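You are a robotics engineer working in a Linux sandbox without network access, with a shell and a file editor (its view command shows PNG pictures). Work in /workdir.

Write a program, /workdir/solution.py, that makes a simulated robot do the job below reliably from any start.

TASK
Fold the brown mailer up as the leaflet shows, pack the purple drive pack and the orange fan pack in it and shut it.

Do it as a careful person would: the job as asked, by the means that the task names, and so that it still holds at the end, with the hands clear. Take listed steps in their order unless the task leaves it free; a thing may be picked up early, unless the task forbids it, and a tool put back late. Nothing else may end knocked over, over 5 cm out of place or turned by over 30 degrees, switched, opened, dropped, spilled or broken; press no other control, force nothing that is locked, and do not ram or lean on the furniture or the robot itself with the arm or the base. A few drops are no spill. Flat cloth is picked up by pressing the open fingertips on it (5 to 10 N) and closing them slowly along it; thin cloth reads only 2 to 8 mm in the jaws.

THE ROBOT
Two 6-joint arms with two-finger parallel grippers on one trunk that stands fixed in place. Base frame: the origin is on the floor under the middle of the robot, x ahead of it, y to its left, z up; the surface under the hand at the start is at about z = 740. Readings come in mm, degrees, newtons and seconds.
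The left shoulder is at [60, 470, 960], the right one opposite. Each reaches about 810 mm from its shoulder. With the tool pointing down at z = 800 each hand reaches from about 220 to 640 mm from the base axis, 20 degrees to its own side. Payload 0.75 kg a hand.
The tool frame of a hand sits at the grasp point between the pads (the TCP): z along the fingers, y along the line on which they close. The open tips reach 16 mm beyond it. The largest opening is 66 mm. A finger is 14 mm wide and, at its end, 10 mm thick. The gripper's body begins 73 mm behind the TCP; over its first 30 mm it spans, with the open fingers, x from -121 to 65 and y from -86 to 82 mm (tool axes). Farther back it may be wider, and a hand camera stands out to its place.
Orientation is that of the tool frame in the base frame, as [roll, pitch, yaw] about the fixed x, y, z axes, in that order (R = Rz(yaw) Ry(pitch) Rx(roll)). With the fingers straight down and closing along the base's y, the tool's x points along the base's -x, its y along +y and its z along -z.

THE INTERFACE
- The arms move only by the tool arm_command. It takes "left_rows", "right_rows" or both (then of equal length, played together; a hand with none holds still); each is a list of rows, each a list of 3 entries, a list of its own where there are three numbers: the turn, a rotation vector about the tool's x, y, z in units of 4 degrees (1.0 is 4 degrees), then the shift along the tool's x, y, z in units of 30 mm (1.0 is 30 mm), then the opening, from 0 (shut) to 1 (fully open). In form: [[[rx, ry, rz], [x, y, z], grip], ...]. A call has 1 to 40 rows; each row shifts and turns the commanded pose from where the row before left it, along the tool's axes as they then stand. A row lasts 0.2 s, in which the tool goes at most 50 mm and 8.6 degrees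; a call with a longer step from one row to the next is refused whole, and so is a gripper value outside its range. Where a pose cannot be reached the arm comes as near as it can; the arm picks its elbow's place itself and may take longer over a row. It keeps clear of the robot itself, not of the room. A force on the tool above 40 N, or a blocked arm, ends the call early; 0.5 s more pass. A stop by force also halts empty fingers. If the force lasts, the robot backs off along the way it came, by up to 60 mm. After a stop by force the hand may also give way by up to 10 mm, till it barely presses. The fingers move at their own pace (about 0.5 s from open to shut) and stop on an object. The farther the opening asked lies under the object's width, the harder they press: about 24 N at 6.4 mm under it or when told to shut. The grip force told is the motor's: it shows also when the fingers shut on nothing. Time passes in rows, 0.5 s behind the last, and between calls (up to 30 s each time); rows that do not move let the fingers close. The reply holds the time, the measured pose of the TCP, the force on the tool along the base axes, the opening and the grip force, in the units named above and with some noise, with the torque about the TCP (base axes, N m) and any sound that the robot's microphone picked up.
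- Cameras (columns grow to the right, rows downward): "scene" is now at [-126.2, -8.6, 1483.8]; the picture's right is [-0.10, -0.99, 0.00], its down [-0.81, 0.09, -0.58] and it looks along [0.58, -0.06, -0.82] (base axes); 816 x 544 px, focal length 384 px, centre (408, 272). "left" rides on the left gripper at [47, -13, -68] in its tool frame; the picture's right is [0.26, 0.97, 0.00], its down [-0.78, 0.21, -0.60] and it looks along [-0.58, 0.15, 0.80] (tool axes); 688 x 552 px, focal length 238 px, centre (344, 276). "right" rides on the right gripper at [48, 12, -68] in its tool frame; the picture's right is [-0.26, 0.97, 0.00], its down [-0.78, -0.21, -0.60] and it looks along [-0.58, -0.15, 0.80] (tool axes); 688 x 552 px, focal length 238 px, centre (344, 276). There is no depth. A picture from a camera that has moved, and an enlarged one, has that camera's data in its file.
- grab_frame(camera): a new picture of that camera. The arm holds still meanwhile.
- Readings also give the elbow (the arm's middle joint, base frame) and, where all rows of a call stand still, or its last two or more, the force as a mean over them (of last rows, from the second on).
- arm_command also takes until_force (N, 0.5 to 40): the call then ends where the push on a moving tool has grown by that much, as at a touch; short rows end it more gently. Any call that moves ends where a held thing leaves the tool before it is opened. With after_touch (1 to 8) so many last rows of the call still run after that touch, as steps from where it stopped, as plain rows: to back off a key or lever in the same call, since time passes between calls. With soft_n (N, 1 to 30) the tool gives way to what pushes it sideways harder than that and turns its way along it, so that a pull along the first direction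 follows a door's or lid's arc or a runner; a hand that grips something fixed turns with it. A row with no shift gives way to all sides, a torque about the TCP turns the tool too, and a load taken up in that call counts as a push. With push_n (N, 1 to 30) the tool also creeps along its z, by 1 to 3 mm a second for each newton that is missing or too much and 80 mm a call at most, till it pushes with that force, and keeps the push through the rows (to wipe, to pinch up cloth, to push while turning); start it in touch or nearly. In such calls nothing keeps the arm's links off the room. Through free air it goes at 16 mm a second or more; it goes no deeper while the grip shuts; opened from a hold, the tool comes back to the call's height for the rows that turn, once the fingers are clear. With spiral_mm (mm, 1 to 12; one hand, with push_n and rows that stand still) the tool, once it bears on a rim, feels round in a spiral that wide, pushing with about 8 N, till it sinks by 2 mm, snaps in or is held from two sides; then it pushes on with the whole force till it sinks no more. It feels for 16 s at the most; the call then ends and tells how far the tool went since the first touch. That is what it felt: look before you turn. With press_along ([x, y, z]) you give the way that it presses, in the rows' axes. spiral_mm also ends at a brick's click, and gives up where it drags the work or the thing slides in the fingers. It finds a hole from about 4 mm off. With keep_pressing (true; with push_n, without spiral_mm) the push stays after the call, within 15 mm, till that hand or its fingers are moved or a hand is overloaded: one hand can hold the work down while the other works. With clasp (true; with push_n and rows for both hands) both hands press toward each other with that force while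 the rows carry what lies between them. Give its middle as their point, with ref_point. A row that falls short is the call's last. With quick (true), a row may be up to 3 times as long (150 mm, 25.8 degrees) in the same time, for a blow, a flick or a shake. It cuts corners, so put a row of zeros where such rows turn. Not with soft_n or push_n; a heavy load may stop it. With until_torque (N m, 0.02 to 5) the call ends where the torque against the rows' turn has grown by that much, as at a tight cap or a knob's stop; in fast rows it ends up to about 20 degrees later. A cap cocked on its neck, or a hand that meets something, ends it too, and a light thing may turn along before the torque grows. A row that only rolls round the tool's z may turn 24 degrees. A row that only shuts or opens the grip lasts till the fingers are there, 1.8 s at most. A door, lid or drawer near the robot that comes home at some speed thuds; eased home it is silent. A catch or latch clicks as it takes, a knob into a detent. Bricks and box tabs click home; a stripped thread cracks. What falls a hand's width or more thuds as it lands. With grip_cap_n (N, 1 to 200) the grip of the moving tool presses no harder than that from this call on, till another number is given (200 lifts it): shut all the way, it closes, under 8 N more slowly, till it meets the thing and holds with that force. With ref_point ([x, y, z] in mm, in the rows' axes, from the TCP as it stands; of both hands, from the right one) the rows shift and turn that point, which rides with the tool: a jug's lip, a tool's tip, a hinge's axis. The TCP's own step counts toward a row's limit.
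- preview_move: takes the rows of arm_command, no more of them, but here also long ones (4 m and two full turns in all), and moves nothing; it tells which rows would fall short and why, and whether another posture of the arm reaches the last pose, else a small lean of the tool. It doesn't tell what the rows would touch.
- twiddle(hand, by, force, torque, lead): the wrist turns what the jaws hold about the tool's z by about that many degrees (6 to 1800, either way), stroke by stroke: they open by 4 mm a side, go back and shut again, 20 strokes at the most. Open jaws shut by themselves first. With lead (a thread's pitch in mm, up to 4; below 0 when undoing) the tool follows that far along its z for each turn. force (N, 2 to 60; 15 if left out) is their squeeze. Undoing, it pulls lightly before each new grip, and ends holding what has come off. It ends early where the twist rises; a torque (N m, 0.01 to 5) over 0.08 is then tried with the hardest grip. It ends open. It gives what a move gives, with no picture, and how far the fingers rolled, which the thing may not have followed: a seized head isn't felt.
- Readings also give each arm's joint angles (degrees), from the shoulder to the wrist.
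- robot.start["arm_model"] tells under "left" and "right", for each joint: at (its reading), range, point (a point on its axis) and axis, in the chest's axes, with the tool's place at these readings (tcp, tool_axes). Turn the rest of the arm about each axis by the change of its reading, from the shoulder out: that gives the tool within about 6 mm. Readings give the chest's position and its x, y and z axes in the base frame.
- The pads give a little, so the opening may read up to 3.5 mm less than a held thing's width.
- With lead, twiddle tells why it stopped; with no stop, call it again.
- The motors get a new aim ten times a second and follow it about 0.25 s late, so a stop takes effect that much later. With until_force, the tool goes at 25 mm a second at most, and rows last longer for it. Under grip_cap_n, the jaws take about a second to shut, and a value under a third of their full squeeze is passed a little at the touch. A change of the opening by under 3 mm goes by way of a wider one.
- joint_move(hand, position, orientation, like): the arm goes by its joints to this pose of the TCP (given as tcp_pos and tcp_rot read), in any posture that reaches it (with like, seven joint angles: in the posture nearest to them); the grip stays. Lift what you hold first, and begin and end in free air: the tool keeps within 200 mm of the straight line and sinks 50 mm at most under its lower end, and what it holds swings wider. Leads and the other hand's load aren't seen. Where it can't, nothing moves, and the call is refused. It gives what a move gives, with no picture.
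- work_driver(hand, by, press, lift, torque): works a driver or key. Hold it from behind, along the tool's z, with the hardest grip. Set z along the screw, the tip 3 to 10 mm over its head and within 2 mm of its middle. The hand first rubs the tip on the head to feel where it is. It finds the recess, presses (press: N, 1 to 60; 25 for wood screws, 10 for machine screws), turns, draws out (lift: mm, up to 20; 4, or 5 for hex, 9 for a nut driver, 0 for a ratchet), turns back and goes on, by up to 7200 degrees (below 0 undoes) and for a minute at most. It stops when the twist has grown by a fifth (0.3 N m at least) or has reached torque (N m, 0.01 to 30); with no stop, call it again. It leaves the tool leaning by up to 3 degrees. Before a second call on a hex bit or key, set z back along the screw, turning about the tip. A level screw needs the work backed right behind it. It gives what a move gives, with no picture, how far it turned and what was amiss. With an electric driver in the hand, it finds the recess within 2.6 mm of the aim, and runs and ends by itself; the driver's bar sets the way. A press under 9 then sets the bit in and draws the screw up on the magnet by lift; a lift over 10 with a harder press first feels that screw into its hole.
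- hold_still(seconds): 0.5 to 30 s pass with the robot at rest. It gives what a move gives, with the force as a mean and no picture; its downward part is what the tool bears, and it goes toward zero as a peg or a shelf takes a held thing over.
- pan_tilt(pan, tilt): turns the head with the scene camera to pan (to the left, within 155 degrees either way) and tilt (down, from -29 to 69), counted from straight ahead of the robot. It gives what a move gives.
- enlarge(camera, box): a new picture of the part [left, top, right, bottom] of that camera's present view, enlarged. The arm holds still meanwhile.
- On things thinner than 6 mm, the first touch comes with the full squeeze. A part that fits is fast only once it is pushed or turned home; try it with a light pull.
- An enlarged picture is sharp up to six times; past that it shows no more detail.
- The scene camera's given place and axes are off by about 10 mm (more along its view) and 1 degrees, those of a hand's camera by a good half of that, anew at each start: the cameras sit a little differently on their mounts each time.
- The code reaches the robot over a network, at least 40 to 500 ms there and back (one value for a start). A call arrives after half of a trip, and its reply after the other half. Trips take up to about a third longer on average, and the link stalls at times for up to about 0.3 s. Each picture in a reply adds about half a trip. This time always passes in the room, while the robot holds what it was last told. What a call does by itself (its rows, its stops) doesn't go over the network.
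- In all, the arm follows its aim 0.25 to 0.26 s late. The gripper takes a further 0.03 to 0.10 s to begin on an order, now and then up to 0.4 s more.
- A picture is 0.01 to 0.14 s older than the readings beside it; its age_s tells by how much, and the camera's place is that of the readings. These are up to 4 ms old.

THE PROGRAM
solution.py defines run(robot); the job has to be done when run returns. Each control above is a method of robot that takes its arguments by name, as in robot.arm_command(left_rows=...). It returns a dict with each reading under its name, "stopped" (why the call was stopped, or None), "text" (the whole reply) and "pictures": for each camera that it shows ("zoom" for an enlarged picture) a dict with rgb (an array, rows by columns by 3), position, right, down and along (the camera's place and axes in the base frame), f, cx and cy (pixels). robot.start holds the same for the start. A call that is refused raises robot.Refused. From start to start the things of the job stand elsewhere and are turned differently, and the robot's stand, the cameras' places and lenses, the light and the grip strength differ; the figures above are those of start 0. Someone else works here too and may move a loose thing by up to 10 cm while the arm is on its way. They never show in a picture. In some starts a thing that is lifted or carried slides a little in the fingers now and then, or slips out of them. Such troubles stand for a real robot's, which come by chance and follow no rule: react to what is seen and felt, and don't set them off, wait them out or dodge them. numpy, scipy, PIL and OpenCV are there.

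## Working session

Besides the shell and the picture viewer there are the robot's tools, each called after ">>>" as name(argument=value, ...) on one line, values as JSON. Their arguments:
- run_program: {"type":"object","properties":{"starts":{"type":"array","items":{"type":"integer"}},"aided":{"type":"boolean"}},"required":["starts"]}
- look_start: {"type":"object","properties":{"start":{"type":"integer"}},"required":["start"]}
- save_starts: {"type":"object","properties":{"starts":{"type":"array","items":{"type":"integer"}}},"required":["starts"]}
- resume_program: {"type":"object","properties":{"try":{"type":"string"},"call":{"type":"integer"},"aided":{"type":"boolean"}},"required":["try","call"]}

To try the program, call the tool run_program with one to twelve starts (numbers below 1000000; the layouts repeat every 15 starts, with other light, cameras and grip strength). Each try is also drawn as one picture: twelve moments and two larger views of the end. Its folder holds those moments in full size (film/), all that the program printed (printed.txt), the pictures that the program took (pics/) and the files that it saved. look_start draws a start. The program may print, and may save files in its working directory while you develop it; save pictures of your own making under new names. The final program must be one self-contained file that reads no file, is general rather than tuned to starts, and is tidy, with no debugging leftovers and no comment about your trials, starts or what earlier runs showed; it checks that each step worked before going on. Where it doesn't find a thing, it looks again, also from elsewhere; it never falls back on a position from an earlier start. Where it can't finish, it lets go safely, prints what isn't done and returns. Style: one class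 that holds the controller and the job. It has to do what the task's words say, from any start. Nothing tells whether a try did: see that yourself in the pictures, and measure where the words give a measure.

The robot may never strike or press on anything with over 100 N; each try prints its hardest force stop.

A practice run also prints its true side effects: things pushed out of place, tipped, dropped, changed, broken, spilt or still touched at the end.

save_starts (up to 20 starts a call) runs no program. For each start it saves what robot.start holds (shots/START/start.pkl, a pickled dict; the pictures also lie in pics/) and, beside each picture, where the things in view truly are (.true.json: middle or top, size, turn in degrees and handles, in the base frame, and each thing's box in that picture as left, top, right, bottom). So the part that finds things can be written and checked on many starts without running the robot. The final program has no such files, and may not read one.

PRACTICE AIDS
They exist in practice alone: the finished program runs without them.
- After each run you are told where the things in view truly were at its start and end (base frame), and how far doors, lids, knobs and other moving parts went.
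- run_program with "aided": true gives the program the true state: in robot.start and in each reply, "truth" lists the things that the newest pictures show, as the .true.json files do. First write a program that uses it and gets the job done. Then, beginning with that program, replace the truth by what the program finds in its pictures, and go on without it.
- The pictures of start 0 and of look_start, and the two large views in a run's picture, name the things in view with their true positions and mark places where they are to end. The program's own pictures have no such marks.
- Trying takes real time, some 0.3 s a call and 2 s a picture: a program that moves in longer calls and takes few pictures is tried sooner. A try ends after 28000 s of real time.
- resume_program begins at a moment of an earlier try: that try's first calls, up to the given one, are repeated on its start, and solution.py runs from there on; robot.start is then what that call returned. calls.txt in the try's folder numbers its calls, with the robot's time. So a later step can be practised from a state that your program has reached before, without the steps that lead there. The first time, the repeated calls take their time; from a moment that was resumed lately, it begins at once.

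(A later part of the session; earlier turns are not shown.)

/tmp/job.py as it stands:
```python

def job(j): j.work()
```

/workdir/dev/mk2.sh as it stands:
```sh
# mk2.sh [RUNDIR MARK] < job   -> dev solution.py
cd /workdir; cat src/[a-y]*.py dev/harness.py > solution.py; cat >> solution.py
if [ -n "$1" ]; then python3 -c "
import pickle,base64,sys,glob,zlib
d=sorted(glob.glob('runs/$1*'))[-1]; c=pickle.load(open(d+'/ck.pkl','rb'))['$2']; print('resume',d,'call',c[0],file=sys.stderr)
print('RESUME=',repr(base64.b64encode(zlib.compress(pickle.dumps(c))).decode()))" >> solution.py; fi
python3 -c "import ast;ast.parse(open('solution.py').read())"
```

```bash
cd /workdir; cat src/g_job.py src/g_plan.py src/h_fold.py
```

```text
    # ---------------------------------------------------------------- getting ready

    def calibrate(self, hand):
        """Learns the errors of an arm and its camera by looking at the blank from several sides."""
        s, (origin, axes) = SIDE[hand], self.frame()
        fixed, matched = False, 0
        for place, azimuth, tilt, roll in (((10, 80, 110), -30, 10, 0), ((50, 80, 90), -90, 30, 0), ((20, 70, 90), -60, 20, 120),
                                           ((90, 80, 80), -20, 35, 0), ((0, 140, 70), -60, 0, 0)):
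            place = (vec(*place) * (1, s, 1) + (0, origin[1] * -0.3, 0)) @ axes
            self.travel(hand, place, axes.T @ down(s * azimuth, tilt, s * roll), JAWS, over=70)
            view = self.view_of_mailer(hand)
            fixed = fixed or self.fit_fingertips(view)
            matched += self.fit(view, 0.55)
        self.park(hand)
        return fixed and matched >= 3

    def survey(self):
        """Finds the blank, calibrates both arms on it while it lies still, and maps the bench."""
        for hand in HANDS:
            self.park(hand)
            self.settle(hand)
        self.find_mailer()
        for hand in HANDS:
            for _ in range(4):
                before = self.x.copy(), self.P.copy()
                try:
                    matched = self.calibrate(hand)
                except Failed:
                    matched = False
                    self.let_go()
                found, seen = self.support(self.view_of_mailer('scene'), self.x).sum(1)
                if matched and found > 0.7 * seen:
                    break
                self.x, self.P = before
                self.find_mailer()
            else:
                raise Failed(f'the {hand} camera could not be matched to the mailer')
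        for name in PACKS:
            self.packs[name] = self.find_pack(name)
        self.map_bench()

    def map_bench(self):
        """Marks, seen from above, what stands on the table besides the mailer and its packs, and finds the table's edge."""
        view = self.picture('scene', vec(420, 0, TABLE), 360)
        rgb = np.log(cv2.GaussianBlur(np.float32(view['rgb']), (0, 0), 0.6) + 8)
        light = self.top_view(view, cv2.erode(rgb.mean(2), np.ones((3, 3))), BENCH_X, BENCH_Y, 0)
        hues = np.diff(self.top_view(view, cv2.blur(rgb, (3, 3)), BENCH_X, BENCH_Y, 0), axis=2)
        mailer = self.mark_out([self.flat_outline(name, self.x[POSE]) for name in self.names], 7)
        middle = (np.abs(BENCH_X - 430) < 130) & (np.abs(BENCH_Y) < 330)[:, None] & ~mailer
        hues -= np.median(hues[middle], 0)
        level = np.median(light[middle])
        local = cv2.medianBlur(np.uint8(np.clip(128 + 80 * (light - level), 0, 255)), 15) / 80 - 1.6 + level
        coloured = (np.abs(hues) > 0.13).any(2) & ~(mailer & (hues.sum(2) < 0.05))
        things = coloured | (light < level - 1.0) & ~mailer | (light < local - 0.22) & ~mailer
        clear = cv2.erode(np.uint8(~things & ~mailer & (light > level - 0.45)), np.ones((3, 7))) > 0
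        self.edge = np.percentile(BENCH_X[clear[np.abs(BENCH_Y) < 330].argmax(1)], 25) - 9
        things &= BENCH_X > self.edge + 12
        for name, place in self.packs.items():
            things &= ~self.mark_out([self.pack_outline(name, place)], 20)
        _, parts, stats, _ = cv2.connectedComponentsWithStats(np.uint8(things))
        self.things = things & (stats[parts, 2:4].max(2) > 8)
        self.beyond = (cv2.morphologyEx(np.uint8(~clear & ~mailer), cv2.MORPH_OPEN, np.ones((25, 25))) > 0) | (BENCH_X < self.edge)

    def flat_outline(self, name, pose):
        return np.array(self.panels[name][2]) @ turn(Z, pose[2])[:2, :2].T + pose[:2]

    @staticmethod
    def pack_outline(name, place):
        return vec((1, 1), (1, -1), (-1, -1), (-1, 1)) * PACKS[name][:2] / 2 @ turn(Z, place[2])[:2, :2].T + place[:2]

    @staticmethod
    def mark_out(outlines, margin=0):
        """A mask of the bench with these outlines filled."""
        mask = np.zeros((len(BENCH_Y), len(BENCH_X)), np.uint8)
        for outline in outlines:
            cv2.fillPoly(mask, [np.int32(np.rint((outline - (BENCH_X[0], BENCH_Y[0])) / CELL))], 1)
        return CELL * cv2.distanceTransform(1 - mask, cv2.DIST_L2, 3) <= margin

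    @staticmethod
    def gaps_to(mask):
        """A function that tells how far points (x, y) lie from a mask of the bench; negative inside it."""
        mask = cv2.morphologyEx(np.uint8(mask), cv2.MORPH_CLOSE, np.ones((7, 7)))
        gaps = CELL * np.clip(cv2.distanceTransform(1 - mask, cv2.DIST_L2, 3) - cv2.distanceTransform(mask, cv2.DIST_L2, 3), -300, 300)

        def gap(points):
            cells = np.clip(np.rint((points - (BENCH_X[0], BENCH_Y[0])) / CELL).astype(int), 0, (len(BENCH_X) - 1, len(BENCH_Y) - 1))
            return gaps[cells[..., 1], cells[..., 0]]
        return gap

    def footprint(self, poses, fingers=False):
        """Points (x, y) of what lies flat of the mailer in each pose, and of where the fingers meet the table round it."""
        lying = ~self.carries[np.r_[False, np.abs(self.x[FOLDS]) > 60]].any(0)
        points = self.skin[1][lying[self.skin[0]], :2][::2]
        if fingers:
            reaches = [(u, s * v) for s in (1, -1) for u in (-15, 0, 15) for v in (222, 232, 240)]
            reaches += [(u, s * v) for s in (1, -1) for u in (145, 165) for v in (145, 158)] * bool(lying[self.names.index('lid')])
            points = np.vstack([points, reaches])
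        poses = np.array(poses, float)[..., None, :]
        c, s = cos(poses[..., 2]), sin(poses[..., 2])
        return poses[..., :2] + np.stack([c * points[:, 0] - s * points[:, 1], s * points[:, 0] + c * points[:, 1]], -1)

    @staticmethod
    def workable(pose, leeway=0):
        """Whether both arms reach every fold with the mailer in this pose."""
        x, y, yaw = pose[:3]
        return (334 + 1.5 * abs(yaw) - leeway / 2 < x < 414 + leeway and abs(y - 20) < 84 + leeway
                and abs(yaw) < 7 + leeway / 3 and np.hypot(x - 60, 470 + abs(y)) < 648 + leeway)

    def plan_drag(self):
        """Poses through which to slide the mailer, from where it lies to where nothing is in the way of the work."""
        to_things, here = self.gaps_to(self.things), self.x[POSE].copy()
        to_packs = self.gaps_to(self.mark_out([self.pack_outline(*pack) for pack in self.packs.items()]))

        def crowding(gap, poses, margin, fingers=False):
            short = np.maximum(margin - gap(self.footprint(poses, fingers)), 0)
            return short.max(-1) + 0.01 * short.sum(-1)

        goals = np.vstack([np.mgrid[342:408:5, -50:91:5, -4:5:4].reshape(3, -1).T, here])
        x, y, yaw = goals.T
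        cost = (crowding(to_things, goals, 16, True) + np.minimum(0.3 * crowding(to_packs, goals, 14, True), 2)
                + 0.03 * np.abs(x - 378) + 0.1 * np.maximum(355 - x, 0) + 0.03 * np.abs(y - 10) + 0.3 * np.abs(yaw)
                + 2 * np.maximum(np.hypot(x - 60, 470 + np.abs(y)) - 636, 0)
                + 0.3 * np.maximum(self.edge + 122 - x, 0) * (self.angle('front') < 20))
        cost[-1] += -4 if self.workable(here) else np.inf
        if cost.argmin() == len(goals) - 1:
            return here[None]
        goal = goals[cost.argmin()]
        bends = np.mgrid[-30:31:30, -60:61:20, -1:2].reshape(3, -1).T * (1, 1, (goal[2] - here[2]) / 2)
        shares = np.linspace(0, 1, 9)[:, None]
        paths = here + shares * (goal - here) + (1 - np.abs(2 * shares - 1)) * bends[:, None]
        return paths[(crowding(to_things, paths, 10).mean(1) + 0.02 * np.abs(bends).sum(1)).argmin()]

    def press_ear(self, hand):
        """Presses a flat ear on the table, with the fingers as upright as the arm's reach allows."""
        s, (origin, axes) = SIDE[hand], self.frame()
        place = min((vec(u, 115 * s, 0) for u in ((72, -72) if self.angle('front') < 10 else (72,))),
                    key=lambda place: abs((origin + axes @ place)[0] - 385))
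        x, y = (origin + axes @ place)[:2] - (60, 470 * s)
        azimuth = np.degrees(np.arctan2(y, x))
        self.set_down(hand, place, axes.T @ down(azimuth, np.clip((np.hypot(x, y) - 500) / 6, 0, 22), azimuth), 7)

    def drag(self, path):
        """Slides the mailer through poses: by its lid if that stands, else with a finger of each hand pressed on it."""
        standing = self.angle('back') > 45
        if standing:
            self.hold('left' if self.x[2] > 0 else 'right')
        else:
            for hand in HANDS:
                self.press_ear(hand)
        axes, paths = self.frame()[1], {}
        spins = [turn(Z, yaw - self.x[2]) for yaw in path[1:, 2]]
        for hand in [self.holder] if standing else HANDS:
            p, R = self.aimed(hand)
            places = [vec(*(pose[:2] - self.x[:2]), 0) @ axes + spin @ p for pose, spin in zip(path[1:], spins)]
            paths[hand] = [(place, spin @ R, None, -Z) if standing else (place, R, None, 4 * step / np.hypot(np.linalg.norm(step), 1) - 7 * Z)
                           for place, spin, step in zip(places, spins, np.diff([p, *places], axis=0))]
        self.move(paths, pace=4)
        self.doubt(POSE, (8, 8, 4), path[-1])
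        if standing:
            self.free_holder()
        else:
            self.move({hand: [(None, None, None, -7 * Z)] for hand in HANDS}, least=2)
            for hand in HANDS:
                self.park(hand)

    def clear_way(self, name, path):
        """Sets a pack aside if it lies on the mailer, in its way or where the fingers will need room."""
        swept = np.vstack([*self.footprint(path), self.footprint(path[-1], True)])
        to_mailer = self.gaps_to(self.mark_out(swept[:, None], 5))
        room = np.mgrid[-1:1:7j, -1:1:5j].reshape(2, -1).T * PACKS[name][:2] / 2
        here = self.packs[name]
        if to_mailer(here[:2] + room @ turn(Z, here[2])[:2, :2].T).min() > 1:
            return
        others = [self.pack_outline(*pack) for pack in self.packs.items() if pack[0] != name]
        to_things, side = self.gaps_to(self.things | self.beyond | self.mark_out(others)), np.sign(here[1])
        places = np.mgrid[280:601:10, 120:451:10, -40:41:20].reshape(3, -1).T * (1, side, 1) + (0, 0, here[2])
        points = places[:, None, :2] + np.array([room @ turn(Z, yaw)[:2, :2].T for yaw in places[:, 2]])
        cost = (np.maximum(28 - to_things(points), 0).max(1) + np.maximum(22 - to_mailer(points), 0).max(1)
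                + 0.03 * np.linalg.norm(places - here, axis=1) + 0.3 * np.maximum(np.hypot(places[:, 0] - 60, 470 - side * places[:, 1]) - 530, 0))
        hand = self.pick(name)
        self.put_down(hand, places[cost.argmin()])
        self.park(hand)
        self.packs[name] = self.find_pack(name)

    def lay_out(self):
        """Makes room, and brings the mailer to where it can be worked on."""
        for _ in range(5):
            try:
                path = self.plan_drag()
                for name in PACKS:
                    self.clear_way(name, path)
                if len(path) == 1:
                    return
                self.drag(path)
            except Failed:
                self.let_go()
                self.put_back()
            self.gauge()
            self.packs = {name: self.find_pack(name) for name in PACKS}
        if not self.workable(self.x):
            raise Failed('the mailer could not be slid to where both arms reach it')

    # ---------------------------------------------------------------- folding

    def set_down(self, hand, place, R, force, grip=0, surface=2, over=120):
        """Puts the fingertips on the card or the table and leaves them pressing there."""
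        p = vec(*place[:2], surface + 7 * abs(R[2, 0]) + (grip / 2 + 10) * abs(R[2, 1]))
        self.travel(hand, p + 25 * Z, R, grip, over)
        self.look(hand)
        self.go(hand, (p + 10 * Z, R), (p + 1.5 * Z,), pace=5)
        self.go(hand, (p, None, None, -force * Z), least=3)

    @staticmethod
    def behind(hinge, out, upright):
        """A function that gives the pose with a finger's leading corner at an angle and a distance from a hinge."""
        def pose(angle, distance, lean, push=0.0, press=0.0):
            swing = turn(np.cross(Z, out), lean)
            corner = vec(*hinge, 0) + distance * (out * cos(angle) + Z * sin(angle))
            return corner + swing @ (10 * out + 7 * abs(upright[2, 0]) * Z), swing @ upright, None, -push * out - press * Z
        return pose

    def pry(self, hand, pose, radius, start, tilt):
        """Raises a flat panel by pressing the back of a finger on its edge and following that edge up and inward.

        The hand leans outward by start at first and by tilt at the end.
        """
        self.set_down(hand, *pose(0, radius + 6, start)[:2], 4, surface=0, over=90)
        push = 8 + 2 * self.effort
        self.go(hand, pose(0, radius, start, push, 3), pace=1.5)
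        self.go(hand, pose(4, radius, start, push, -2), *[pose(a, radius, start, push - (push - 5.5) * a / 25) for a in (11, 18, 25)],
                pose(35, radius, 0.6 * start, 4), pose(45, radius - 1, 0, 3), pose(56, radius - 5, tilt, 1.5), pace=4)

    def raise_front(self, hand):
        """Raises the front wall and over-bends it, while the other hand holds the floor down."""
        s = SIDE[hand]
        pose = self.behind((-48.5, 30 * s), -U, down(-90 * s, 8))
        self.set_down(OTHER[hand], (40, -5 * s), down(90 * s, 42), 15)
        if self.angle('front') < 35:
            self.pry(hand, pose, 55.8, -20, 5)
        else:
            self.travel(hand, *pose(20, 62, -12)[:2], 0, over=90)
            self.go(hand, pose(25, 48, -8), pose(45, 45, 0), pace=5)
        self.go(hand, pose(70, 45, 5), pose(90, 42, 5), pace=4)
        self.go(hand, *[pose(a, 42, 10) for a in (105, 120, 135, 145, 153)], pace=4)
        self.call('hold_still', seconds=20)
        self.go(hand, *[pose(a, 42, 5) for a in (145, 130, 110, 90, 70)], pace=8)
        self.expect({'front': 86, 'left front ear': -12, 'right front ear': -12}, (8, 5, 5), (3, 1, 1))
        self.park(hand, 90)
        self.park(OTHER[hand])

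    def on_wing(self, hand, back, lid, wing=0, grip=0, press=0, v=110):
        """The pose in which a hand pinches its wing, or the lid through it, from the side."""
        s = SIDE[hand]
        R, t = self.panel(hand + ' wing', {'back': back, 'lid': lid, hand + ' wing': wing})
        return R @ vec(158, v * s, 1) + t, R @ down(-90 * s, 90, -90 * s), grip, -press * Z

    def lift_lid(self, hand):
        """Pries up a wing of the flat lid, pinches it, and swings the lid and the back wall upright by it."""
        s, other = SIDE[hand], OTHER[hand]
        self.set_down(other, (155, -50 * s), down(55 * s, 44), 15)
        self.expect({'back': 0, 'lid': 0}, 1, 1)
        pose = self.behind((155, 87.5 * s), s * V, down(0, 20))
        self.pry(hand, pose, 46.9, -12, 10)
        self.go(hand, pose(45, 44, 10), (vec(158, 150 * s, 30),), pace=6)
        self.expect({hand + ' wing': 28})
        R = self.on_wing(hand, 0, 0, 45)[1]
        self.go(hand, (vec(158, 140 * s, 32), R, 36))
        self.go(hand, (vec(158, 114 * s, 21), R, 24), self.on_wing(hand, 0, 0, 45, 18), pace=5)
        self.pinch(hand)
        self.expect({hand + ' wing': 45})
        self.set_down(other, (-5, -30 * s), across(other, 20, 12), 15)
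        self.go(hand, *[self.on_wing(hand, a, 0, 45 - a / 2) for a in range(10, 91, 10)], pace=8)
        self.expect({'back': 90, 'lid': 0, hand + ' wing': 0})
        self.pinch(hand)
        self.go(hand, self.on_wing(hand, 90, 0, 0, 0, 5), least=2)
        self.park(other)

    def take_lid(self, hand, v):
        """Pinches the standing lid from the side, so far from its middle."""
        self.travel(hand, *self.on_wing(hand, self.angle('back'), self.angle('lid'), v=165)[:2], 40, over=130)
        self.look(hand)
        back, lid = self.angle('back'), self.angle('lid')
        self.go(hand, self.on_wing(hand, back, lid, 0, 40, v=150), self.on_wing(hand, back, lid, 0, 30, v=v), pace=12)
        self.pinch(hand)
        self.go(hand, (None, None, None, -4 * Z), least=2)

    def leave_lid(self, hand, v):
        self.go(hand, self.on_wing(hand, 88, -17, 0, 0, v=v), least=3)
        self.squeeze(hand, 40)
        self.go(hand, self.on_wing(hand, 88, -17, 0, 40, v=165))
        self.expect({'back': 85, 'lid': -17}, 4)

    def raise_back(self, hand):
        """Raises the back wall by the lid's wing, and over-bends it by pressing down on it."""
        if self.angle('back') < 45:
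            self.lift_lid(hand)
        else:
            self.take_lid(hand, 110)
        self.go(hand, *[self.on_wing(hand, 90 + a, -0.8 * a, -0.38 * a, 0, 5 - a / 20) for a in range(10, 61, 10)], pace=5)
        self.call('hold_still', seconds=20)
        self.go(hand, *[self.on_wing(hand, *folds) for folds in ((135, -36, -14), (115, -28, -7), (100, -22))], pace=8)
        self.leave_lid(hand, 110)
        self.expect({hand + ' wing': 0})
        self.doubt(POSE, (4, 4, 2))

    def hold(self, hand):
        """Has a hand press the mailer down: by the standing lid, or, once its wing is folded, by a side wall's rim."""
        s = SIDE[hand]
        rim = vec(0, 97.5 * s, 56.5)
        if self.holder == hand and (self.grip[hand] == 0 or (np.abs(self.tip(hand) - rim) < (12, 6, 7)).all()):
            return
        self.free_holder()
        if self.angle(hand + ' wing') < 45:
            self.take_lid(hand, 68)
            self.go(hand, self.on_wing(hand, 90, -22, 0, 0, 10, v=68), pace=4, least=2)
            self.expect({'back': 88, 'lid': -20}, 3, 1)
            self.doubt(POSE, (3, 3, 1))
        else:
            self.travel(hand, rim + vec(0, 30 * s, 35), down(-90 * s, 38, 180), 60, over=110)
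            self.look(hand)
            self.go(hand, (rim + 12 * Z,), (rim + 2 * Z,), pace=6)
            self.go(hand, (rim, None, None, -15 * Z - 3 * s * V), least=5)
        self.holder = hand

    def free_holder(self):
        hand, self.holder = self.holder, None
        if hand:
            if self.grip[hand] == 0:
                self.leave_lid(hand, 68)
            self.park(hand)

    def fold_ear(self, hand, wall):
        """Sweeps an ear round with a leaning finger, low down so that its wall is not bent."""
        s, out, name = SIDE[hand], (-1 if wall == 'front' else 1), f'{hand} {wall} ear'
        reach = 139 + 3 * out + 10 * (30 < self.angle(name) < 75)

        def pose(angle, radius=33, height=13):
            p = vec(out * (48.5 - radius * sin(angle)), s * (93.5 + radius * cos(angle)), height)
            if wall == 'back':
                return p, down(s * np.interp(angle, (30, 120), (-90, -68)), 42), 0
            opening = np.interp(angle, (15, 70, 100, 140), (0, 42, 42, 26))
            return p - U * (opening / 2 + min(opening, 5)), down(-90 * s, 42), opening

        self.hold(OTHER[hand])
        if wall == 'back':
            self.travel(hand, vec(75, 161 * s, 58), down(-90 * s, 42), 0, over=100)
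            self.look(hand)
            self.go(hand, pose(-40, 42), pace=10)
        else:
            self.travel(hand, vec(-90, 140 * s, 70), down(-90 * s, 12), 0, over=100)
            self.look(hand)
            self.go(hand, (vec(-90, 127 * s, 28),), (vec(-71, 126 * s, 23), down(-90 * s, 22)), pace=7)
        self.go(hand, *[pose(a) for a in np.linspace(-20, reach, 11)], pace=5)
        self.call('hold_still', seconds=10)
        self.go(hand, *[pose(a) for a in np.linspace(reach, 50, 6)], pose(45, 45, 25), pose(30, 70, 60), pace=8)
        self.expect({name: 85}, 10)

    def astride(self, hand, v, z, lean, opening):
        """The pose over a side wall in which the inner fingertip's pad is at v and z."""
        s = SIDE[hand]
        twist = 0.8 * max(lean - 8, 0) + max(v - 125, 0) * (0.16 + max(s * self.x[1], 0) / 700)
        return (vec(0, s * (v + opening / 2 * cos(lean)), z - opening / 2 * sin(lean)),
                turn(Z, s * twist) @ across(hand, lean, 5), opening)

    def steps(self, hand, *steps, pace=5):
        for step in steps:
            self.go(hand, self.astride(hand, *step), pace=pace)
            if np.linalg.norm(self.tip(hand) - self.aimed(hand)[0]) > 12:
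                raise Failed(f'the {hand} fingers are caught on the side wall')

    def raise_side(self, hand):
        """Raises a side wall, and presses its narrow top down flat so that the lower of its two creases is folded."""
        s = SIDE[hand]
        if self.angle(hand + ' outer') < 20:
            self.pry(hand, self.behind((0, 156.4 * s), s * V, down(0, 8, 180)), 55.9, -15, 5)
            self.steps(hand, (170, 62, 10, 0), (145, 79, 15, 0), (115, 88, 20, 0), (100, 88, 20, 0))
            self.steps(hand, (140, 95, 20, 0), (210, 85, 20, 0), pace=12)
        else:
            self.travel(hand, *self.astride(hand, 210, 85, 20, 0))
            self.look(hand)
        self.steps(hand, (210, 25, 20, 0), pace=12)
        self.steps(hand, (175, 28, 20, 0), (150, 38, 20, 0), (128, 45, 20, 0), (112, 48, 15, 0), (110, 60, 8, 0), (106, 71, 4, 0))
        self.steps(hand, (99, 71, 2, 0), (96, 66, 0, 0), (95, 62, 0, 0), pace=2)
        self.press_top(hand, 10)

    def press_top(self, hand, seconds):
        s = SIDE[hand]
        self.go(hand, self.astride(hand, 95, 61, 0, 0) + (-10 * Z - 2 * s * V,), pace=2, least=4)
        self.go(hand, self.astride(hand, 92, 58, 0, 0) + (-20 * Z - 7 * s * V,), pace=2, least=6)
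        self.go(hand, self.astride(hand, 92, 58, -5, 0) + (-20 * Z - 2 * s * V,), pace=2, least=3)
        self.call('hold_still', seconds=seconds)
        self.go(hand, (None, None, None, 0 * Z), least=3)
        self.steps(hand, (90, 67, 0, 0))

    def roll_side(self, hand):
        """The inner finger rolls the side wall over the ears, while the outer finger backs it."""
        self.steps(hand, (86, 68, 5, 66), (86, 59, 22, 62), (78, 59, 22, 46), (62, 57, 19, 46), (66, 42, 12, 33), (76, 31, 5, 22))
        self.steps(hand, (72, 22, 2, 28), (74, 18, 0, 26), (84, 18, 0, 20), pace=3)

    def seat_tab(self, hand):
        """Pinches the two walls together, and draws the inner one down with a light grip till its tab clicks home."""
        self.squeeze(hand, 0)
        self.squeeze(hand, 3.5)
        self.go(hand, (self.aimed(hand)[0] - 6 * Z, None, None, -15 * Z), pace=1.5)
        self.go(hand, (None, None, None, -3 * Z), least=2)
        self.squeeze(hand, 22)
        self.go(hand, (None, None, None, 0 * Z), self.astride(hand, 83, 100, 0, 22), pace=8)

    def fold_side(self, hand):
        """Stands a side wall up, rolls its inner half over the ears and latches it in the floor."""
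        walls, clicks = [f'{hand} {name}' for name in ('outer', 'top', 'inner')], self.clicks
        self.hold(OTHER[hand])
        self.raise_side(hand)
        self.expect(dict(zip(walls, (52, 56, 30))), 15)
        if self.clicks == clicks:
            self.roll_side(hand)
            self.seat_tab(hand)
            self.expect(dict(zip(walls, (80, 80, 80))), (15, 8, 15))
        if self.clicks == clicks:
            self.steps(hand, (95, 90, 0, 0), (95, 64, 0, 0))
            self.press_top(hand, 1)
        if self.clicks == clicks:
            raise Failed(f'the {hand} tab did not click home')
        self.expect(dict.fromkeys(walls + [hand + ' front ear', hand + ' back ear'], 90), 0.5, 0)
```

```bash
cd /workdir; cat src/h_pack.py src/i_shut.py src/j_work.py src/z_run.py; cat dev/harness.py; cat dev/brief.sh
```

```text
    # ---------------------------------------------------------------- packing

    def in_box(self, place):
        """A pack's corners in the mailer's frame."""
        origin, axes = self.frame()
        return (place - origin[:2]) @ axes[:2, :2]

    def grasp(self, hand, name, place):
        """The pose that takes a pack across its width, as upright as the arm's reach and the things round it allow."""
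        size, (origin, axes), to_things = PACKS[name], self.frame(), self.gaps_to(self.things)
        p = (vec(*place[:2], TABLE + 5) - origin) @ axes
        boxed = self.angle('back') > 45 and abs(p[0]) < 50 and abs(p[1]) < 95
        options = []
        for yaw in place[2] + np.arange(0, 360, 90 if size[0] == size[1] else 180):
            fingers = place[:2] + np.outer((-1, 1), turn(Z, yaw)[:2, 1]) * (size[1] / 2 + 12)
            crowding = 60 * abs(sin(yaw - self.x[2])) if boxed else 2 * max(14 - to_things(fingers).min(), 0)
            for pitch in range(-24, 25, 4):
                for roll in range(-6, 7, 3):
                    R = turn(V, -8 * boxed) @ turn(Z, yaw - self.x[2]) @ turn(U, roll) @ down(0, pitch)
                    q = self.solve(hand, p, R)
                    if q is not None and min((q - LOW).min(), (HIGH - q).min()) > 3 and q[2] > 20:
                        options.append((crowding + abs(pitch) + 3 * abs(roll) + abs(q[5]) / 60 + abs(q[5] - self.aim[hand][5]) / 60, R))
        if not options:
            raise Failed(f'the {name} pack is out of reach')
        R = min(options, key=lambda option: option[0])[1]
        p[2] = 3 + 2 * boxed + 7 * abs(R[2, 0]) + (size[1] / 2 + 10) * abs(R[2, 1])
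        return p, R, boxed

    def pick(self, name):
        """Takes a pack up, after a last look at it from close by; returns the hand that has it."""
        size, place = PACKS[name], self.packs[name]
        hand = 'left' if place[1] > 0 else 'right'
        for _ in range(3):
            p, R, boxed = self.grasp(hand, name, place)
            self.travel(hand, p - (95 if boxed else 55) * R[:, 2], R, size[1] + (8 if boxed else 14), over=110)
            before, place = place, self.spot(self.picture(hand), name)
            if place is None:
                raise Failed(f'the {name} pack was not where it had been')
            self.packs[name] = place
            if np.linalg.norm(place[:2] - before[:2]) < 12:
                break
        p, R, _ = self.grasp(hand, name, place)
        self.go(hand, (p - 30 * R[:, 2], R), (p,), pace=8)
        self.squeeze(hand, 0, 4)
        self.held[hand], self.seat = name, vec(0, TIP + (p[2] - 1 - size[2] / 2) / abs(R[2, 2]), np.degrees(np.arcsin(R[2, 0])))
        self.check_hold(hand)
        self.go(hand, (p - 30 * R[:, 2],), (p - 90 * R[:, 2],), pace=8)
        self.check_hold(hand)
        return hand

    def check_hold(self, hand):
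        name = self.held[hand]
        if not -5 < self.reading[hand + '_gripper_width'] - PACKS[name][1] < 3:
            self.held[hand] = None
            raise Failed(f'the {name} pack is not in the fingers')

    def see_hold(self, hand):
        """Measures how the pack sits in the fingers: its shifts along the tool's x and z, and its pitch."""
        name, view = self.held[hand], self.picture(hand)
        p, R = self.forward(hand, view['joints'] + self.error(hand))[:2]
        for hull in view['blobs'][name][:1]:
            misfit, seat = self.fit_outline(view, hull, PACKS[name], lambda k: (p + R @ vec(k[0], 0, k[1]), R @ turn(V, k[2])), [self.seat])
            if misfit < 2:
                self.seat = seat

    def setting(self, hand, middle, yaws, tilt=0):
        """The pose that sets the held pack's middle there, at whichever turn and lean suit the arm."""
        poses = []
        for yaw in yaws:
            for lean in (0, 4, 8):
                R = turn(U, -SIDE[hand] * lean) @ turn(V, -tilt) @ down(yaw, 0) @ turn(V, -self.seat[2])
                p = middle - R @ vec(self.seat[0], 0, self.seat[1] - TIP)
                p[2] = max(p[2], 4 + 7 * abs(R[2, 0]) + 33 * abs(R[2, 1]))
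                q = self.solve(hand, p, R)
                if q is not None:
                    poses.append((3 * lean - min((q - LOW).min(), (HIGH - q).min(), 20) + abs(q[5]) / 30, p, R))
        if not poses:
            raise Failed(f'the {hand} hand cannot set the pack down')
        return min(poses, key=lambda pose: pose[0])[1:]

    def release(self, hand, p, R, opening):
        self.go(hand, (p - 45 * R[:, 2], R), (p + 8 * Z,), pace=10)
        self.go(hand, (p, None, None, -2 * Z), pace=3)
        self.squeeze(hand, PACKS[self.held[hand]][1] + opening)
        self.held[hand] = None
        self.go(hand, (p - 45 * R[:, 2], None, None, 0 * Z), (p - 100 * R[:, 2],), pace=10)

    def put_down(self, hand, place):
        """Sets the held pack on the table."""
        origin, axes = self.frame()
        middle = (vec(*place[:2], TABLE + PACKS[self.held[hand]][2] / 2) - origin) @ axes
        p, R = self.setting(hand, middle, place[2] - self.x[2] + vec(0, 180))
        self.travel(hand, p - 60 * R[:, 2], R, over=100)
        self.release(hand, p, R, 12)

    def put_back(self):
        for hand in HANDS:
            if self.held[hand]:
                with suppress(Failed):
                    self.put_down(hand, self.packs[self.held[hand]])
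                    self.park(hand)

    def stow(self, hand):
        """Sets the held pack on the mailer's floor, with the hand tilted away from the lid.

        The fingers fit between the front and back walls only round the narrow pack. The other is set down lengthwise.
        """
        name = self.held[hand]
        narrow = PACKS[name][1] < 45
        middle = vec(5, STOWED[name] if narrow else -26, 2 + PACKS[name][2] / 2 + PACKS[name][1] / 2 * sin(8))
        p, R = self.setting(hand, middle, (90, -90) if narrow else (180,), 8)
        self.travel(hand, p - 105 * R[:, 2], R, over=115)
        self.look(hand)
        self.check_hold(hand)
        if narrow:
            self.see_hold(hand)
        self.release(hand, *self.setting(hand, middle, [90 * np.sign(-R[1, 0]) if narrow else 180], 8), 6)

    def shove(self, hand, name):
        """Slides a pack along the floor to its place at the right wall, with both fingertips against its side."""
        u, v = self.in_box(self.pack_outline(name, self.packs[name])).T
        R = turn(U, -8 * SIDE[hand]) @ turn(V, -6) @ down(-90 * SIDE[hand], 0)
        start = vec(np.clip(u.mean(), -6, 10), v.max() + 18, 11)
        self.travel(hand, start - 70 * R[:, 2], R, 16, over=115)
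        self.look(hand)
        self.go(hand, (start - 20 * R[:, 2], R), (start,), pace=10)
        self.go(hand, (vec(start[0], STOWED[name] + PACKS[name][1] / 2 + 8, 11),), pace=3)
        self.go(hand, (start,), (start - 100 * R[:, 2],), pace=12)

    def stowed(self, name):
        """Whether a pack lies on the floor, clear of where the wings, the tuck and the other pack come down."""
        u, v = self.in_box(self.pack_outline(name, self.packs[name])).T
        return u.min() > -44 and u.max() < 51 and np.abs(v).max() < 84.5 and abs(v.mean() - STOWED[name]) < 4.5

    def pack(self, name):
        for _ in range(7):
            try:
                hand = next((hand for hand in HANDS if self.held[hand]), None)
                if hand is None:
                    self.packs[name] = self.find_pack(name)
                    if self.stowed(name):
                        return
                u, v = self.in_box(self.packs[name][:2])
                if hand is None and name == 'orange' and -16 < u < 25 and -70 < v < 25:
                    hand = self.hands()[0]
                    self.shove(hand, name)
                else:
                    hand = hand or self.pick(name)
                    self.stow(hand)
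                self.park(hand)
            except Failed:
                self.let_go()
            self.gauge()
        raise Failed(f'the {name} pack does not lie in its place in the mailer')

    # ---------------------------------------------------------------- shutting

    def crease_tuck(self, hand):
        """Pinches the tuck from the side and bends it as far as it must go to enter, so that it keeps a spring."""
        s = SIDE[hand]

        def pose(tuck, grip=0, v=63):
            R, t = self.panel('tuck', {'tuck': tuck})
            return R @ vec(238, v * s, 1) + t, R @ down(-90 * s, 90, 90 * s), grip

        self.hold(OTHER[hand])
        self.travel(hand, *pose(self.angle('tuck'), v=150)[:2], 36, over=150)
        self.look(hand)
        tuck = self.angle('tuck')
        self.go(hand, pose(tuck, 36, 110), pose(tuck, 30), pace=12)
        self.pinch(hand)
        self.go(hand, *[pose(a) for a in np.linspace(tuck, 120, 11)], pace=6)
        self.call('hold_still', seconds=10)
        self.go(hand, *[pose(a) for a in np.linspace(120, 68, 5)], pace=6)
        self.squeeze(hand, 30)
        self.go(hand, pose(68, 30, 150))
        self.expect({'tuck': 68}, 5, 1)

    def fold_wing(self, hand):
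        """One finger sweeps the wing round while the other gets behind the lid; then they crimp it between them."""
        s, gap = SIDE[hand], 18 if 60 < self.angle(hand + ' wing') < 84 else 22

        def pose(v, depth, opening):
            R, t = self.panel('lid', {})
            return R @ vec(160, v * s, 1 + depth - opening / 2) + t, R @ down(-90 * s, 90, -90 * s), opening

        self.hold(OTHER[hand])
        self.travel(hand, *pose(165, -28, 0), over=130)
        self.look(hand)
        self.go(hand, pose(165, -28, 0), pose(124, -28, 0), pace=12)
        self.go(hand, pose(124, -10, 0), pose(121, 6, 10), pose(114, 18, 26), pose(103, 27, 38), pose(90, 30, 42),
                pose(74, 29, 42), pose(58, 27, 38), pose(42, 27, 36), pose(42, gap - 1, gap), pace=5)
        self.call('hold_still', seconds=10)
        self.go(hand, pose(42, 58, JAWS), pace=4)
        self.go(hand, pose(125, 58, JAWS), pace=12)
        self.expect({hand + ' wing': 93})

    def lid_angle(self):
        """How far the lid has come down from upright."""
        return self.angle('back') + self.angle('lid') - 90

    def watch_lid(self):
        """Measures the lid and the tuck with the camera of the hand on the rim: the head camera sees them edge on."""
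        view = self.view_of_mailer(self.holder)
        self.loosen(0.5)
        self.scan(view, {'lid': np.arange(24, 93, 6), 'tuck': np.arange(10, 125, 12)})
        if not self.fit(view, 0.55):
            raise Failed('the lid does not look as it should')

    def lower_lid(self, hand):
        """Hooks the lid from behind and draws it down till its wings are between the side walls."""
        s, lid = SIDE[hand], self.lid_angle()

        def pose(lid, off=0):
            R, t = self.panel('lid', {'back': 90, 'lid': lid})
            return R @ vec(186, 10 * s, 0) + t + (10 + off) * U, down(-90 * s, 36), 0

        p, R, _ = pose(lid, 28)
        self.travel(hand, p + 30 * Z, R, 0, over=190)
        self.go(hand, (p,), pose(lid + 10, 10), pace=10)
        self.go(hand, *[pose(a) for a in np.linspace(max(lid + 10, 10), 64, 7)], pace=5)
        self.call('hold_still', seconds=10)
        self.go(hand, pose(50), pose(36), pose(20, 20), pace=10)
        self.expect({'back': 90, 'lid': 36}, (2, 5), 2)

    def over_corner(self, hand, lid, tuck, ahead, behind, off=(0, 0)):
        """The pose with one fingertip on the tuck and one on the lid, so far from the crease between them."""
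        s, folds = SIDE[hand], {'back': 91, 'lid': lid, 'tuck': tuck}
        a, b = (R @ vec(199.1 + along, -15 * s, -gap) + t for (R, t), along, gap in
                ((self.panel('tuck', folds), ahead, off[0]), (self.panel('lid', folds), -behind, off[1])))
        tilt = np.degrees(np.arctan2(b[2] - a[2], b[0] - a[0]))
        return (a + b) / 2 + 3 * Z, turn(V, -tilt) @ down(-90 * s, 25), min(np.linalg.norm(a - b), JAWS)

    def tuck_in(self, hand):
        """Bends the tuck between the fingers, leads its edge in behind the front wall and presses the lid home."""
        def lead(*steps):
            for step in steps:
                self.go(hand, self.over_corner(hand, *step), pace=3)

        lid, tuck = self.lid_angle() - 1, self.angle('tuck')
        p, R, opening = self.over_corner(hand, lid, tuck, 36, 10, (8, 12))
        self.travel(hand, p + 20 * Z, R, opening, over=160)
        self.go(hand, (p,), self.over_corner(hand, lid + 2, tuck + 4, 36, 12, (0, 8)), pace=8)
        lead((42, 86, 36, 16, (0, 8)), (44, 101, 36, 20, (0, 8)), (47, 115, 36, 24, (0, 4)))
        self.expect({'lid': 47, 'tuck': 115}, (4, 7), 2)
        self.watch_lid()
        R, t = self.panel('tuck', {})
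        if (R @ vec(250.3, 0, 0) + t)[0] < -45:
            raise Failed('the tuck would come down outside the front wall')
        lead((53, 115, 35, 25), (59, 113, 31, 25), (64, 109, 26, 25), (68, 104, 21, 25), (71, 100, 18, 25, (10, 0)),
             (78, 95, 10, 25, (22, 0)), (86, 90, 4, 25, (28, 0)), (92, 90, 4, 25, (28, 0)))
        self.go(hand, (None, None, None, -5 * Z), least=3)
        self.call('hold_still', seconds=20)
        self.go(hand, (None, None, None, 0 * Z), (self.aimed(hand)[0] + 50 * Z,), pace=6)
        self.expect({'back': 90, 'lid': 90, 'tuck': 90}, (2, 4, 4), 2)

    # ---------------------------------------------------------------- the job

    def attempt(self, step, hand, *arguments):
        """Does a step once, and leaves the head camera a free view whether it worked or not."""
        try:
            step(hand, *arguments)
            self.park(hand)
        except Failed:
            self.let_go()
            return False
        return True

    def fold(self, goals, step, hand, *arguments):
        """Repeats a step until the head camera shows each of its folds within its range."""
        for self.effort in range(4):
            if not self.workable(self.x, 12) and not any(map(self.stowed, PACKS)):
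                self.free_holder()
                self.lay_out()
            done = self.attempt(step, hand, *arguments)
            self.gauge(*goals)
            if done and all(low <= self.angle(name) <= high for name, (low, high) in goals.items()):
                return
        raise Failed(', '.join(f'the {name} fold stands at {self.angle(name):.0f} degrees' for name in goals))

    def hands(self):
        """The hand on whose side the mailer lies, and the other one."""
        return HANDS if self.x[1] > 0 else HANDS[::-1]

    def get_ready(self):
        self.survey()
        self.lay_out()

    def raise_walls(self):
        self.fold({'front': (74, 105)}, self.raise_front, self.hands()[1])
        self.fold({'back': (72, 105), 'lid': (-45, 10)}, self.raise_back, self.hands()[0])

    def fold_ears(self):
        for hand in HANDS[::-1]:
            for wall in ('back', 'front'):
                self.fold({f'{hand} {wall} ear': (68, 120)}, self.fold_ear, hand, wall)

    def fold_sides(self):
        for hand in HANDS:
            self.fold({hand + ' outer': (84, 96)}, self.fold_side, hand)
        self.free_holder()
        self.gauge()

    def put_packs_in(self):
        for name in PACKS:
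            self.pack(name)

    def fold_flaps(self):
        near, far = self.hands()
        self.fold({'tuck': (55, 100)}, self.crease_tuck, far)
        self.fold({far + ' wing': (84, 110)}, self.fold_wing, far)
        self.fold({near + ' wing': (84, 110)}, self.fold_wing, near)

    def shut(self):
        hand = OTHER[self.holder] if self.holder else self.hands()[0]
        for _ in range(7):
            try:
                self.hold(OTHER[hand])
                if self.lid_angle() > 22:
                    self.watch_lid()
                if self.lid_angle() > 82:
                    return self.free_holder()
                (self.tuck_in if self.lid_angle() > 22 else self.lower_lid)(hand)
                self.park(hand)
            except Failed:
                self.let_go()
                self.expect({'lid': min(self.angle('lid'), 40), 'tuck': min(self.angle('tuck'), 70)}, 5, 2)
                self.gauge()
        raise Failed('the lid does not stay shut')

    def work(self):
        stages = {'laying out the blank': self.get_ready, 'raising the front and back walls': self.raise_walls,
                  'folding in the ears': self.fold_ears, 'latching the side walls': self.fold_sides,
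                  'packing': self.put_packs_in, 'folding the wings and the tuck': self.fold_flaps, 'shutting the lid': self.shut}
        for k, stage in enumerate(stages.values()):
            try:
                stage()
            except Failed as failure:
                self.let_go()
                self.put_back()
                print(f'Not done: {"; ".join(list(stages)[k:])}. Stopped because {failure}.')
                return
        print('The mailer is folded, packed and shut.')


def run(robot):
    MailerJob(robot).work()


# ======================================================================== dev harness
import pickle, copy, base64, traceback, time
np.set_printoptions(precision=1, suppress=True, linewidth=160)
LOG = open('log.txt', 'w')
def log(*a): print(*a, file=LOG, flush=True)
SHORT = {'front wall': 'front', 'back wall': 'back', 'lid': 'lid', 'tuck flap': 'tuck'}
for sn in HANDS:
    for n, k in (('front ear', 'front ear'), ('back ear', 'back ear'), ('outer wall', 'outer'), ('wall top', 'top'), ('inner wall', 'inner'), ('lid wing', 'wing')): SHORT[sn + ' ' + n] = sn + ' ' + k
def abbr(n): return {'front': 'F', 'back': 'B'}.get(n, n if ' ' not in n else n[0].upper() + ''.join(w[0] for w in n.split()[1:]))
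def _failed(self, *a): Exception.__init__(self, *a); log('   !! Failed:', Dev.n, *a)
Failed.__init__ = _failed
class Dev(MailerJob):
    shown = {}; n = 0; CK = {}; verbose = True; T = {}; last = None; nv = 0; VIEWS = []; A = {}
    def call(self, name, **a):
        Dev.n += 1; r = super().call(name, **a)
        for l in r['text'].split('\n'):
            if any(w in l for w in ('sound', 'heard', 'short', 'click', 'thud')): log('   !!', Dev.n, l[:150])
        if r['stopped']: log('   !! stop', Dev.n, r['stopped'][:150])
        for t in r.get('truth', []):
            o = Dev.T.get(t['name'])
            if o and 'centre' in t and 'now' not in t and 'pack' in t['name'] and not any(self.held.values()) and np.linalg.norm(np.subtract(o['centre'], t['centre'])) > 4: log('   !! moved', Dev.n, t['name'], o['centre'], t['centre'])
            Dev.T[t['name']] = t
        return r
    def truth(self):
        o = []; A = {}
        for t in self.reading.get('truth', []):
            if t['name'] == 'brown mailer':
                o.append(f"base{np.round((vec(*t['centre']) - self.frame()[0]) @ self.frame()[1]).astype(int)} {(t['yaw'] + 90 - self.x[2] + 180) % 360 - 180:.0f}" + (f" tilt{t['tilt']}" if t['tilt'] else ''))
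            elif 'now' in t and t['name'][13:] in SHORT: A[SHORT[t['name'][13:]]] = t['now']
        self.A = {**self.A, **A}
        return ' '.join(o + [f'{abbr(n)}={A[n]:.0f}' for n in self.names if n in A and abs(A[n] - Dev.shown.get(n, 0)) > 1.9 and not Dev.shown.update({n: A[n]})])
    def tell(self, hs=()):
        o = f'#{Dev.n}'
        for h in hs:
            p = self.aimed(h)[0]
            o += f" {h[0]}{np.round(p).astype(int)} e{self.tip(h) - p} F{np.round(vec(*self.reading[h + '_contact_force']) @ self.frame()[1]).astype(int)} w{self.reading[h + '_gripper_width']:.1f}"
        for h in HANDS:
            if hs and h not in hs and self.load[h].any():
                F = np.round(vec(*self.reading[h + '_contact_force']) @ self.frame()[1]).astype(int); e = np.round(self.tip(h) - self.aimed(h)[0]).astype(int)
                o0 = getattr(self, 'oldH', np.zeros(6))
                if np.abs(np.r_[e * 1.5, F] - o0).max() > 3.5: o += f' H{e}{F}'.replace('  ', ' '); self.oldH = np.r_[e * 1.5, F]
        t = self.truth()
        if hs or t != Dev.last: log(o, '|', t if t != Dev.last else '')
        Dev.last = t
    def play(self, tracks):
        try: super().play(tracks)
        finally:
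            if self.verbose and not getattr(self, 'quiet', 0): self.tell(tracks)
    def squeeze(self, h, *a, **k):
        super().squeeze(h, *a, **k)
        if self.verbose: self.tell([h])
    def travel(self, *a, **k):
        self.quiet = getattr(self, 'quiet', 0) + 1
        try: super().travel(*a, **k)
        finally: self.quiet -= 1
    def clearance(self, *a):
        c = super().clearance(*a)
        if c < 8 and c < getattr(self, 'minc', 99) - 1: self.minc = c; log('   clearance', round(c, 1), 'at', Dev.n)
        return c
    def support(self, *a):
        self.sup = super().support(*a); return self.sup
    def keep(self, view, **k):
        cv2.imwrite(f'v{Dev.nv:03d}.jpg', view['rgb'][:, :, ::-1], [1, 97])
        Dev.VIEWS.append(dict({k: v for k, v in view.items() if k not in ('rgb', 'layers')}, white=dict(self.white), i=Dev.nv, x=self.x.copy(), A=dict(self.A), mounts=self.mounts, aim=dict(self.aim), grip=dict(self.grip), **k))
        pickle.dump(Dev.VIEWS, open('views.pkl', 'wb')); Dev.nv += 1
    def fit(self, view, least=.5):
        x0, P0 = self.x.copy(), self.P.copy(); self.sup = np.zeros((2, 1)); ok = super().fit(view, least); f, n = self.sup.sum(1)
        t = self.truth(); Dev.last = t
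        est = ' '.join(f'{abbr(n)}={self.angle(n):.0f}' for n in self.names[1:] if abs(self.angle(n) - self.A.get(n, 0)) > 4)
        log(f"#{Dev.n} v{Dev.nv} {view['camera']} {f / (n + 4):.2f}/{n:.0f}{'' if ok else ' NOFIT'} pose{self.x[:3]} d{self.x[:3] - x0[:3]} | {t}", '| EST ' + est if est else '')
        self.keep(view, x0=x0, P0=P0)
        return ok
    def scan(self, view, angles):
        a = {n: self.angle(n) for n in angles}; r = super().scan(view, angles)
        if r: log('   scan', *[f'{n} {a[n]:.0f} -> {self.angle(n):.0f}' for n in a])
        return r
    def pack_truth(self, name):
        return next((t for n, t in Dev.T.items() if n.startswith(name) and 'centre' in t), None)
    def spot(self, view, name):
        r = super().spot(view, name); t = self.pack_truth(name)
        log(f"#{Dev.n} v{Dev.nv} spot {view['camera']} {name} {r}", f"err {r[:2] - t['centre'][:2]} {(r[2] - t['yaw'] + 45) % 90 - 45:.1f} box{self.in_box(vec(*t['centre'][:2]))} z{t['centre'][2] - TABLE} tilt{t['tilt']}" if t and r is not None else '')
        self.keep(view, x0=self.x.copy(), P0=self.P.copy())
        return r
    def see_hold(self, hand):
        h0 = self.seat.copy(); super().see_hold(hand); t = self.pack_truth(self.held[hand])
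        p, R = self.forward(hand, self.joints(hand) + self.error(hand))[:2]
        log(f'#{Dev.n} see_hold {h0} -> {self.seat}', f"true {(vec(*t['centre']) - p) @ R} tilt{t['tilt']}" if t else '')
    def plan_drag(self):
        r = super().plan_drag(); log('   plan', self.x[:3], r[len(r) // 2], r[-1], 'edge', self.edge); return r
    def attempt(self, step, *a):
        self.mark('_'.join([step.__name__, *a])); return super().attempt(step, *a)
    def lower_lid(self, h): self.mark('lower_lid'); super().lower_lid(h)
    def tuck_in(self, h): self.mark('tuck_in'); super().tuck_in(h)
    def watch_lid(self):
        super().watch_lid(); log(f"   watch lid {self.angle('lid'):.0f}/{self.A.get('lid')} tuck {self.angle('tuck'):.0f}/{self.A.get('tuck')} holder", self.tip(self.holder))
    def pack(self, name): self.mark('pack_' + name); super().pack(name)
    def lay_out(self): self.mark('lay_out'); super().lay_out()
    def zoom(self, p=(20, 0, 30), r=150):
        o, M = self.frame(); self.picture('scene', o + M @ vec(*p), r); self.tell()
    def see(self, h): self.picture(h); self.tell()
    def wait(self, t): self.call('hold_still', seconds=t); self.tell()
    def cheat(self):
        self.truth()
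        for n, a in self.A.items(): self.doubt(self.index(n), 1, a)
    def mark(self, name):
        d = {k: v for k, v in self.__dict__.items() if k in ('x', 'P', 'sent', 'aim', 'load', 'grip', 'white', 'trim', 'held', 'slack', 'mounts', 'A', 'packs', 'whole_scene', 'edge', 'holder', 'clicks', 'things', 'beyond', 'seat')}
        if 'whole_scene' in d: d['whole_scene'] = {k: (v if k != 'rgb' else v.shape) for k, v in d['whole_scene'].items() if k not in ('layers', 'hues')}
        d['reading'] = {k: v for k, v in self.reading.items() if k not in ('pictures', 'arm_model', 'truth', 'text')}
        while name in Dev.CK: name += '+'
        Dev.CK[name] = (Dev.n, copy.deepcopy(d)); pickle.dump(Dev.CK, open('ck.pkl', 'wb')); log(f'== {name} call {Dev.n} t={self.reading["time"]:.0f}')
def run(robot):
    if 'RESUME' in globals():
        import zlib
        j = Dev.__new__(Dev); j.robot = robot; j.random = np.random.default_rng(0); j.holder = None; j.clicks = j.effort = 0; j.build_model()
        sig = lambda r: np.r_[r['left_tcp_pos'], r['right_tcp_pos'], r['time']]
        Dev.n, d = pickle.loads(zlib.decompress(base64.b64decode(RESUME)))
        j.__dict__.update(d); j.reading.update(robot.start)
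        j.whole_scene['rgb'] = np.zeros(j.whole_scene['rgb'], 'u1')
    else: j = Dev(robot)
    try: job(j); j.mark('end')
    except Failed as e: log('FAILED', e); print('FAILED', e); j.zoom()
    except Exception: log(traceback.format_exc()); print('CRASH')
# brief.sh RUN : key lines of all starts of a run
for d in /workdir/runs/$1_start*; do echo "#### $(basename $d): $(grep '^==' $d/log.txt | sed 's/== //; s/ call.*//; s/fold_//; s/raise_//; s/left/L/; s/right/R/' | tr '\n' ' ')"; grep -E "!!|Traceback|Error|FAILED|scan" $d/log.txt | grep -v "heard: click" | cut -c1-${W:-140} | head -${T:-12}; done
```

```bash
cd /workdir; bash dev/mk2.sh < /tmp/job.py; python3 -m pyflakes solution.py 2>&1 | head; nproc; free -g | head -2; cat dev/layouts.txt | head -40; ls -la --time-style=full-iso runs | tail -14; df -h . | tail -1
```

```text
python3.13: No module named pyflakes
2
               total        used        free      shared  buff/cache   available
Mem:               3           0           3           0           0           3
398.0,115.0,30.0
330.0,-18.0,14.0
334.0,105.0,-10.0
366.0,-50.0,-3.0
321.0,50.0,31.0
344.0,103.0,-23.0
340.0,0.0,-16.0
402.0,-7.0,-34.0
330.0,-57.0,-2.0
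379.0,54.0,-22.0
392.0,6.0,-6.0
353.0,-73.0,28.0
324.0,5.0,10.0
289.0,-82.0,-14.0
291.0,47.0,-36.0
drwxr-xr-x  2 agent agent 4096 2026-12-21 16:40:04.161655308 +0000 049_start13
drwxr-xr-x  2 agent agent 4096 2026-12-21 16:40:04.133655307 +0000 049_start6
drwxr-xr-x  2 agent agent 4096 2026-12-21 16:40:15.497655783 +0000 050_start0
drwxr-xr-x  2 agent agent 4096 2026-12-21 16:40:15.569655786 +0000 050_start13
drwxr-xr-x  2 agent agent 4096 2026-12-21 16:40:15.553655786 +0000 050_start14
drwxr-xr-x  2 agent agent 4096 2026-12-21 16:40:15.533655785 +0000 050_start6
drwxr-xr-x  4 agent agent 4096 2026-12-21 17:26:54.417773092 +0000 051_start0
drwxr-xr-x  4 agent agent 4096 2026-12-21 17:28:13.313776399 +0000 051_start11
drwxr-xr-x  4 agent agent 4096 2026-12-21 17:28:03.081775970 +0000 051_start14
drwxr-xr-x  4 agent agent 4096 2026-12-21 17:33:23.133789384 +0000 051_start3
drwxr-xr-x  4 agent agent 4096 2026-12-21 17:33:01.385788473 +0000 051_start4
drwxr-xr-x  4 agent agent 4096 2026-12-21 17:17:25.101749231 +0000 051_start9
drwxr-xr-x  4 agent agent 4096 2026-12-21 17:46:38.597822724 +0000 052_start3
drwxr-xr-x  4 agent agent 4096 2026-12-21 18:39:12.289954902 +0000 053_start4
/dev/vda        252G  2.2G   79G   3% /
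```

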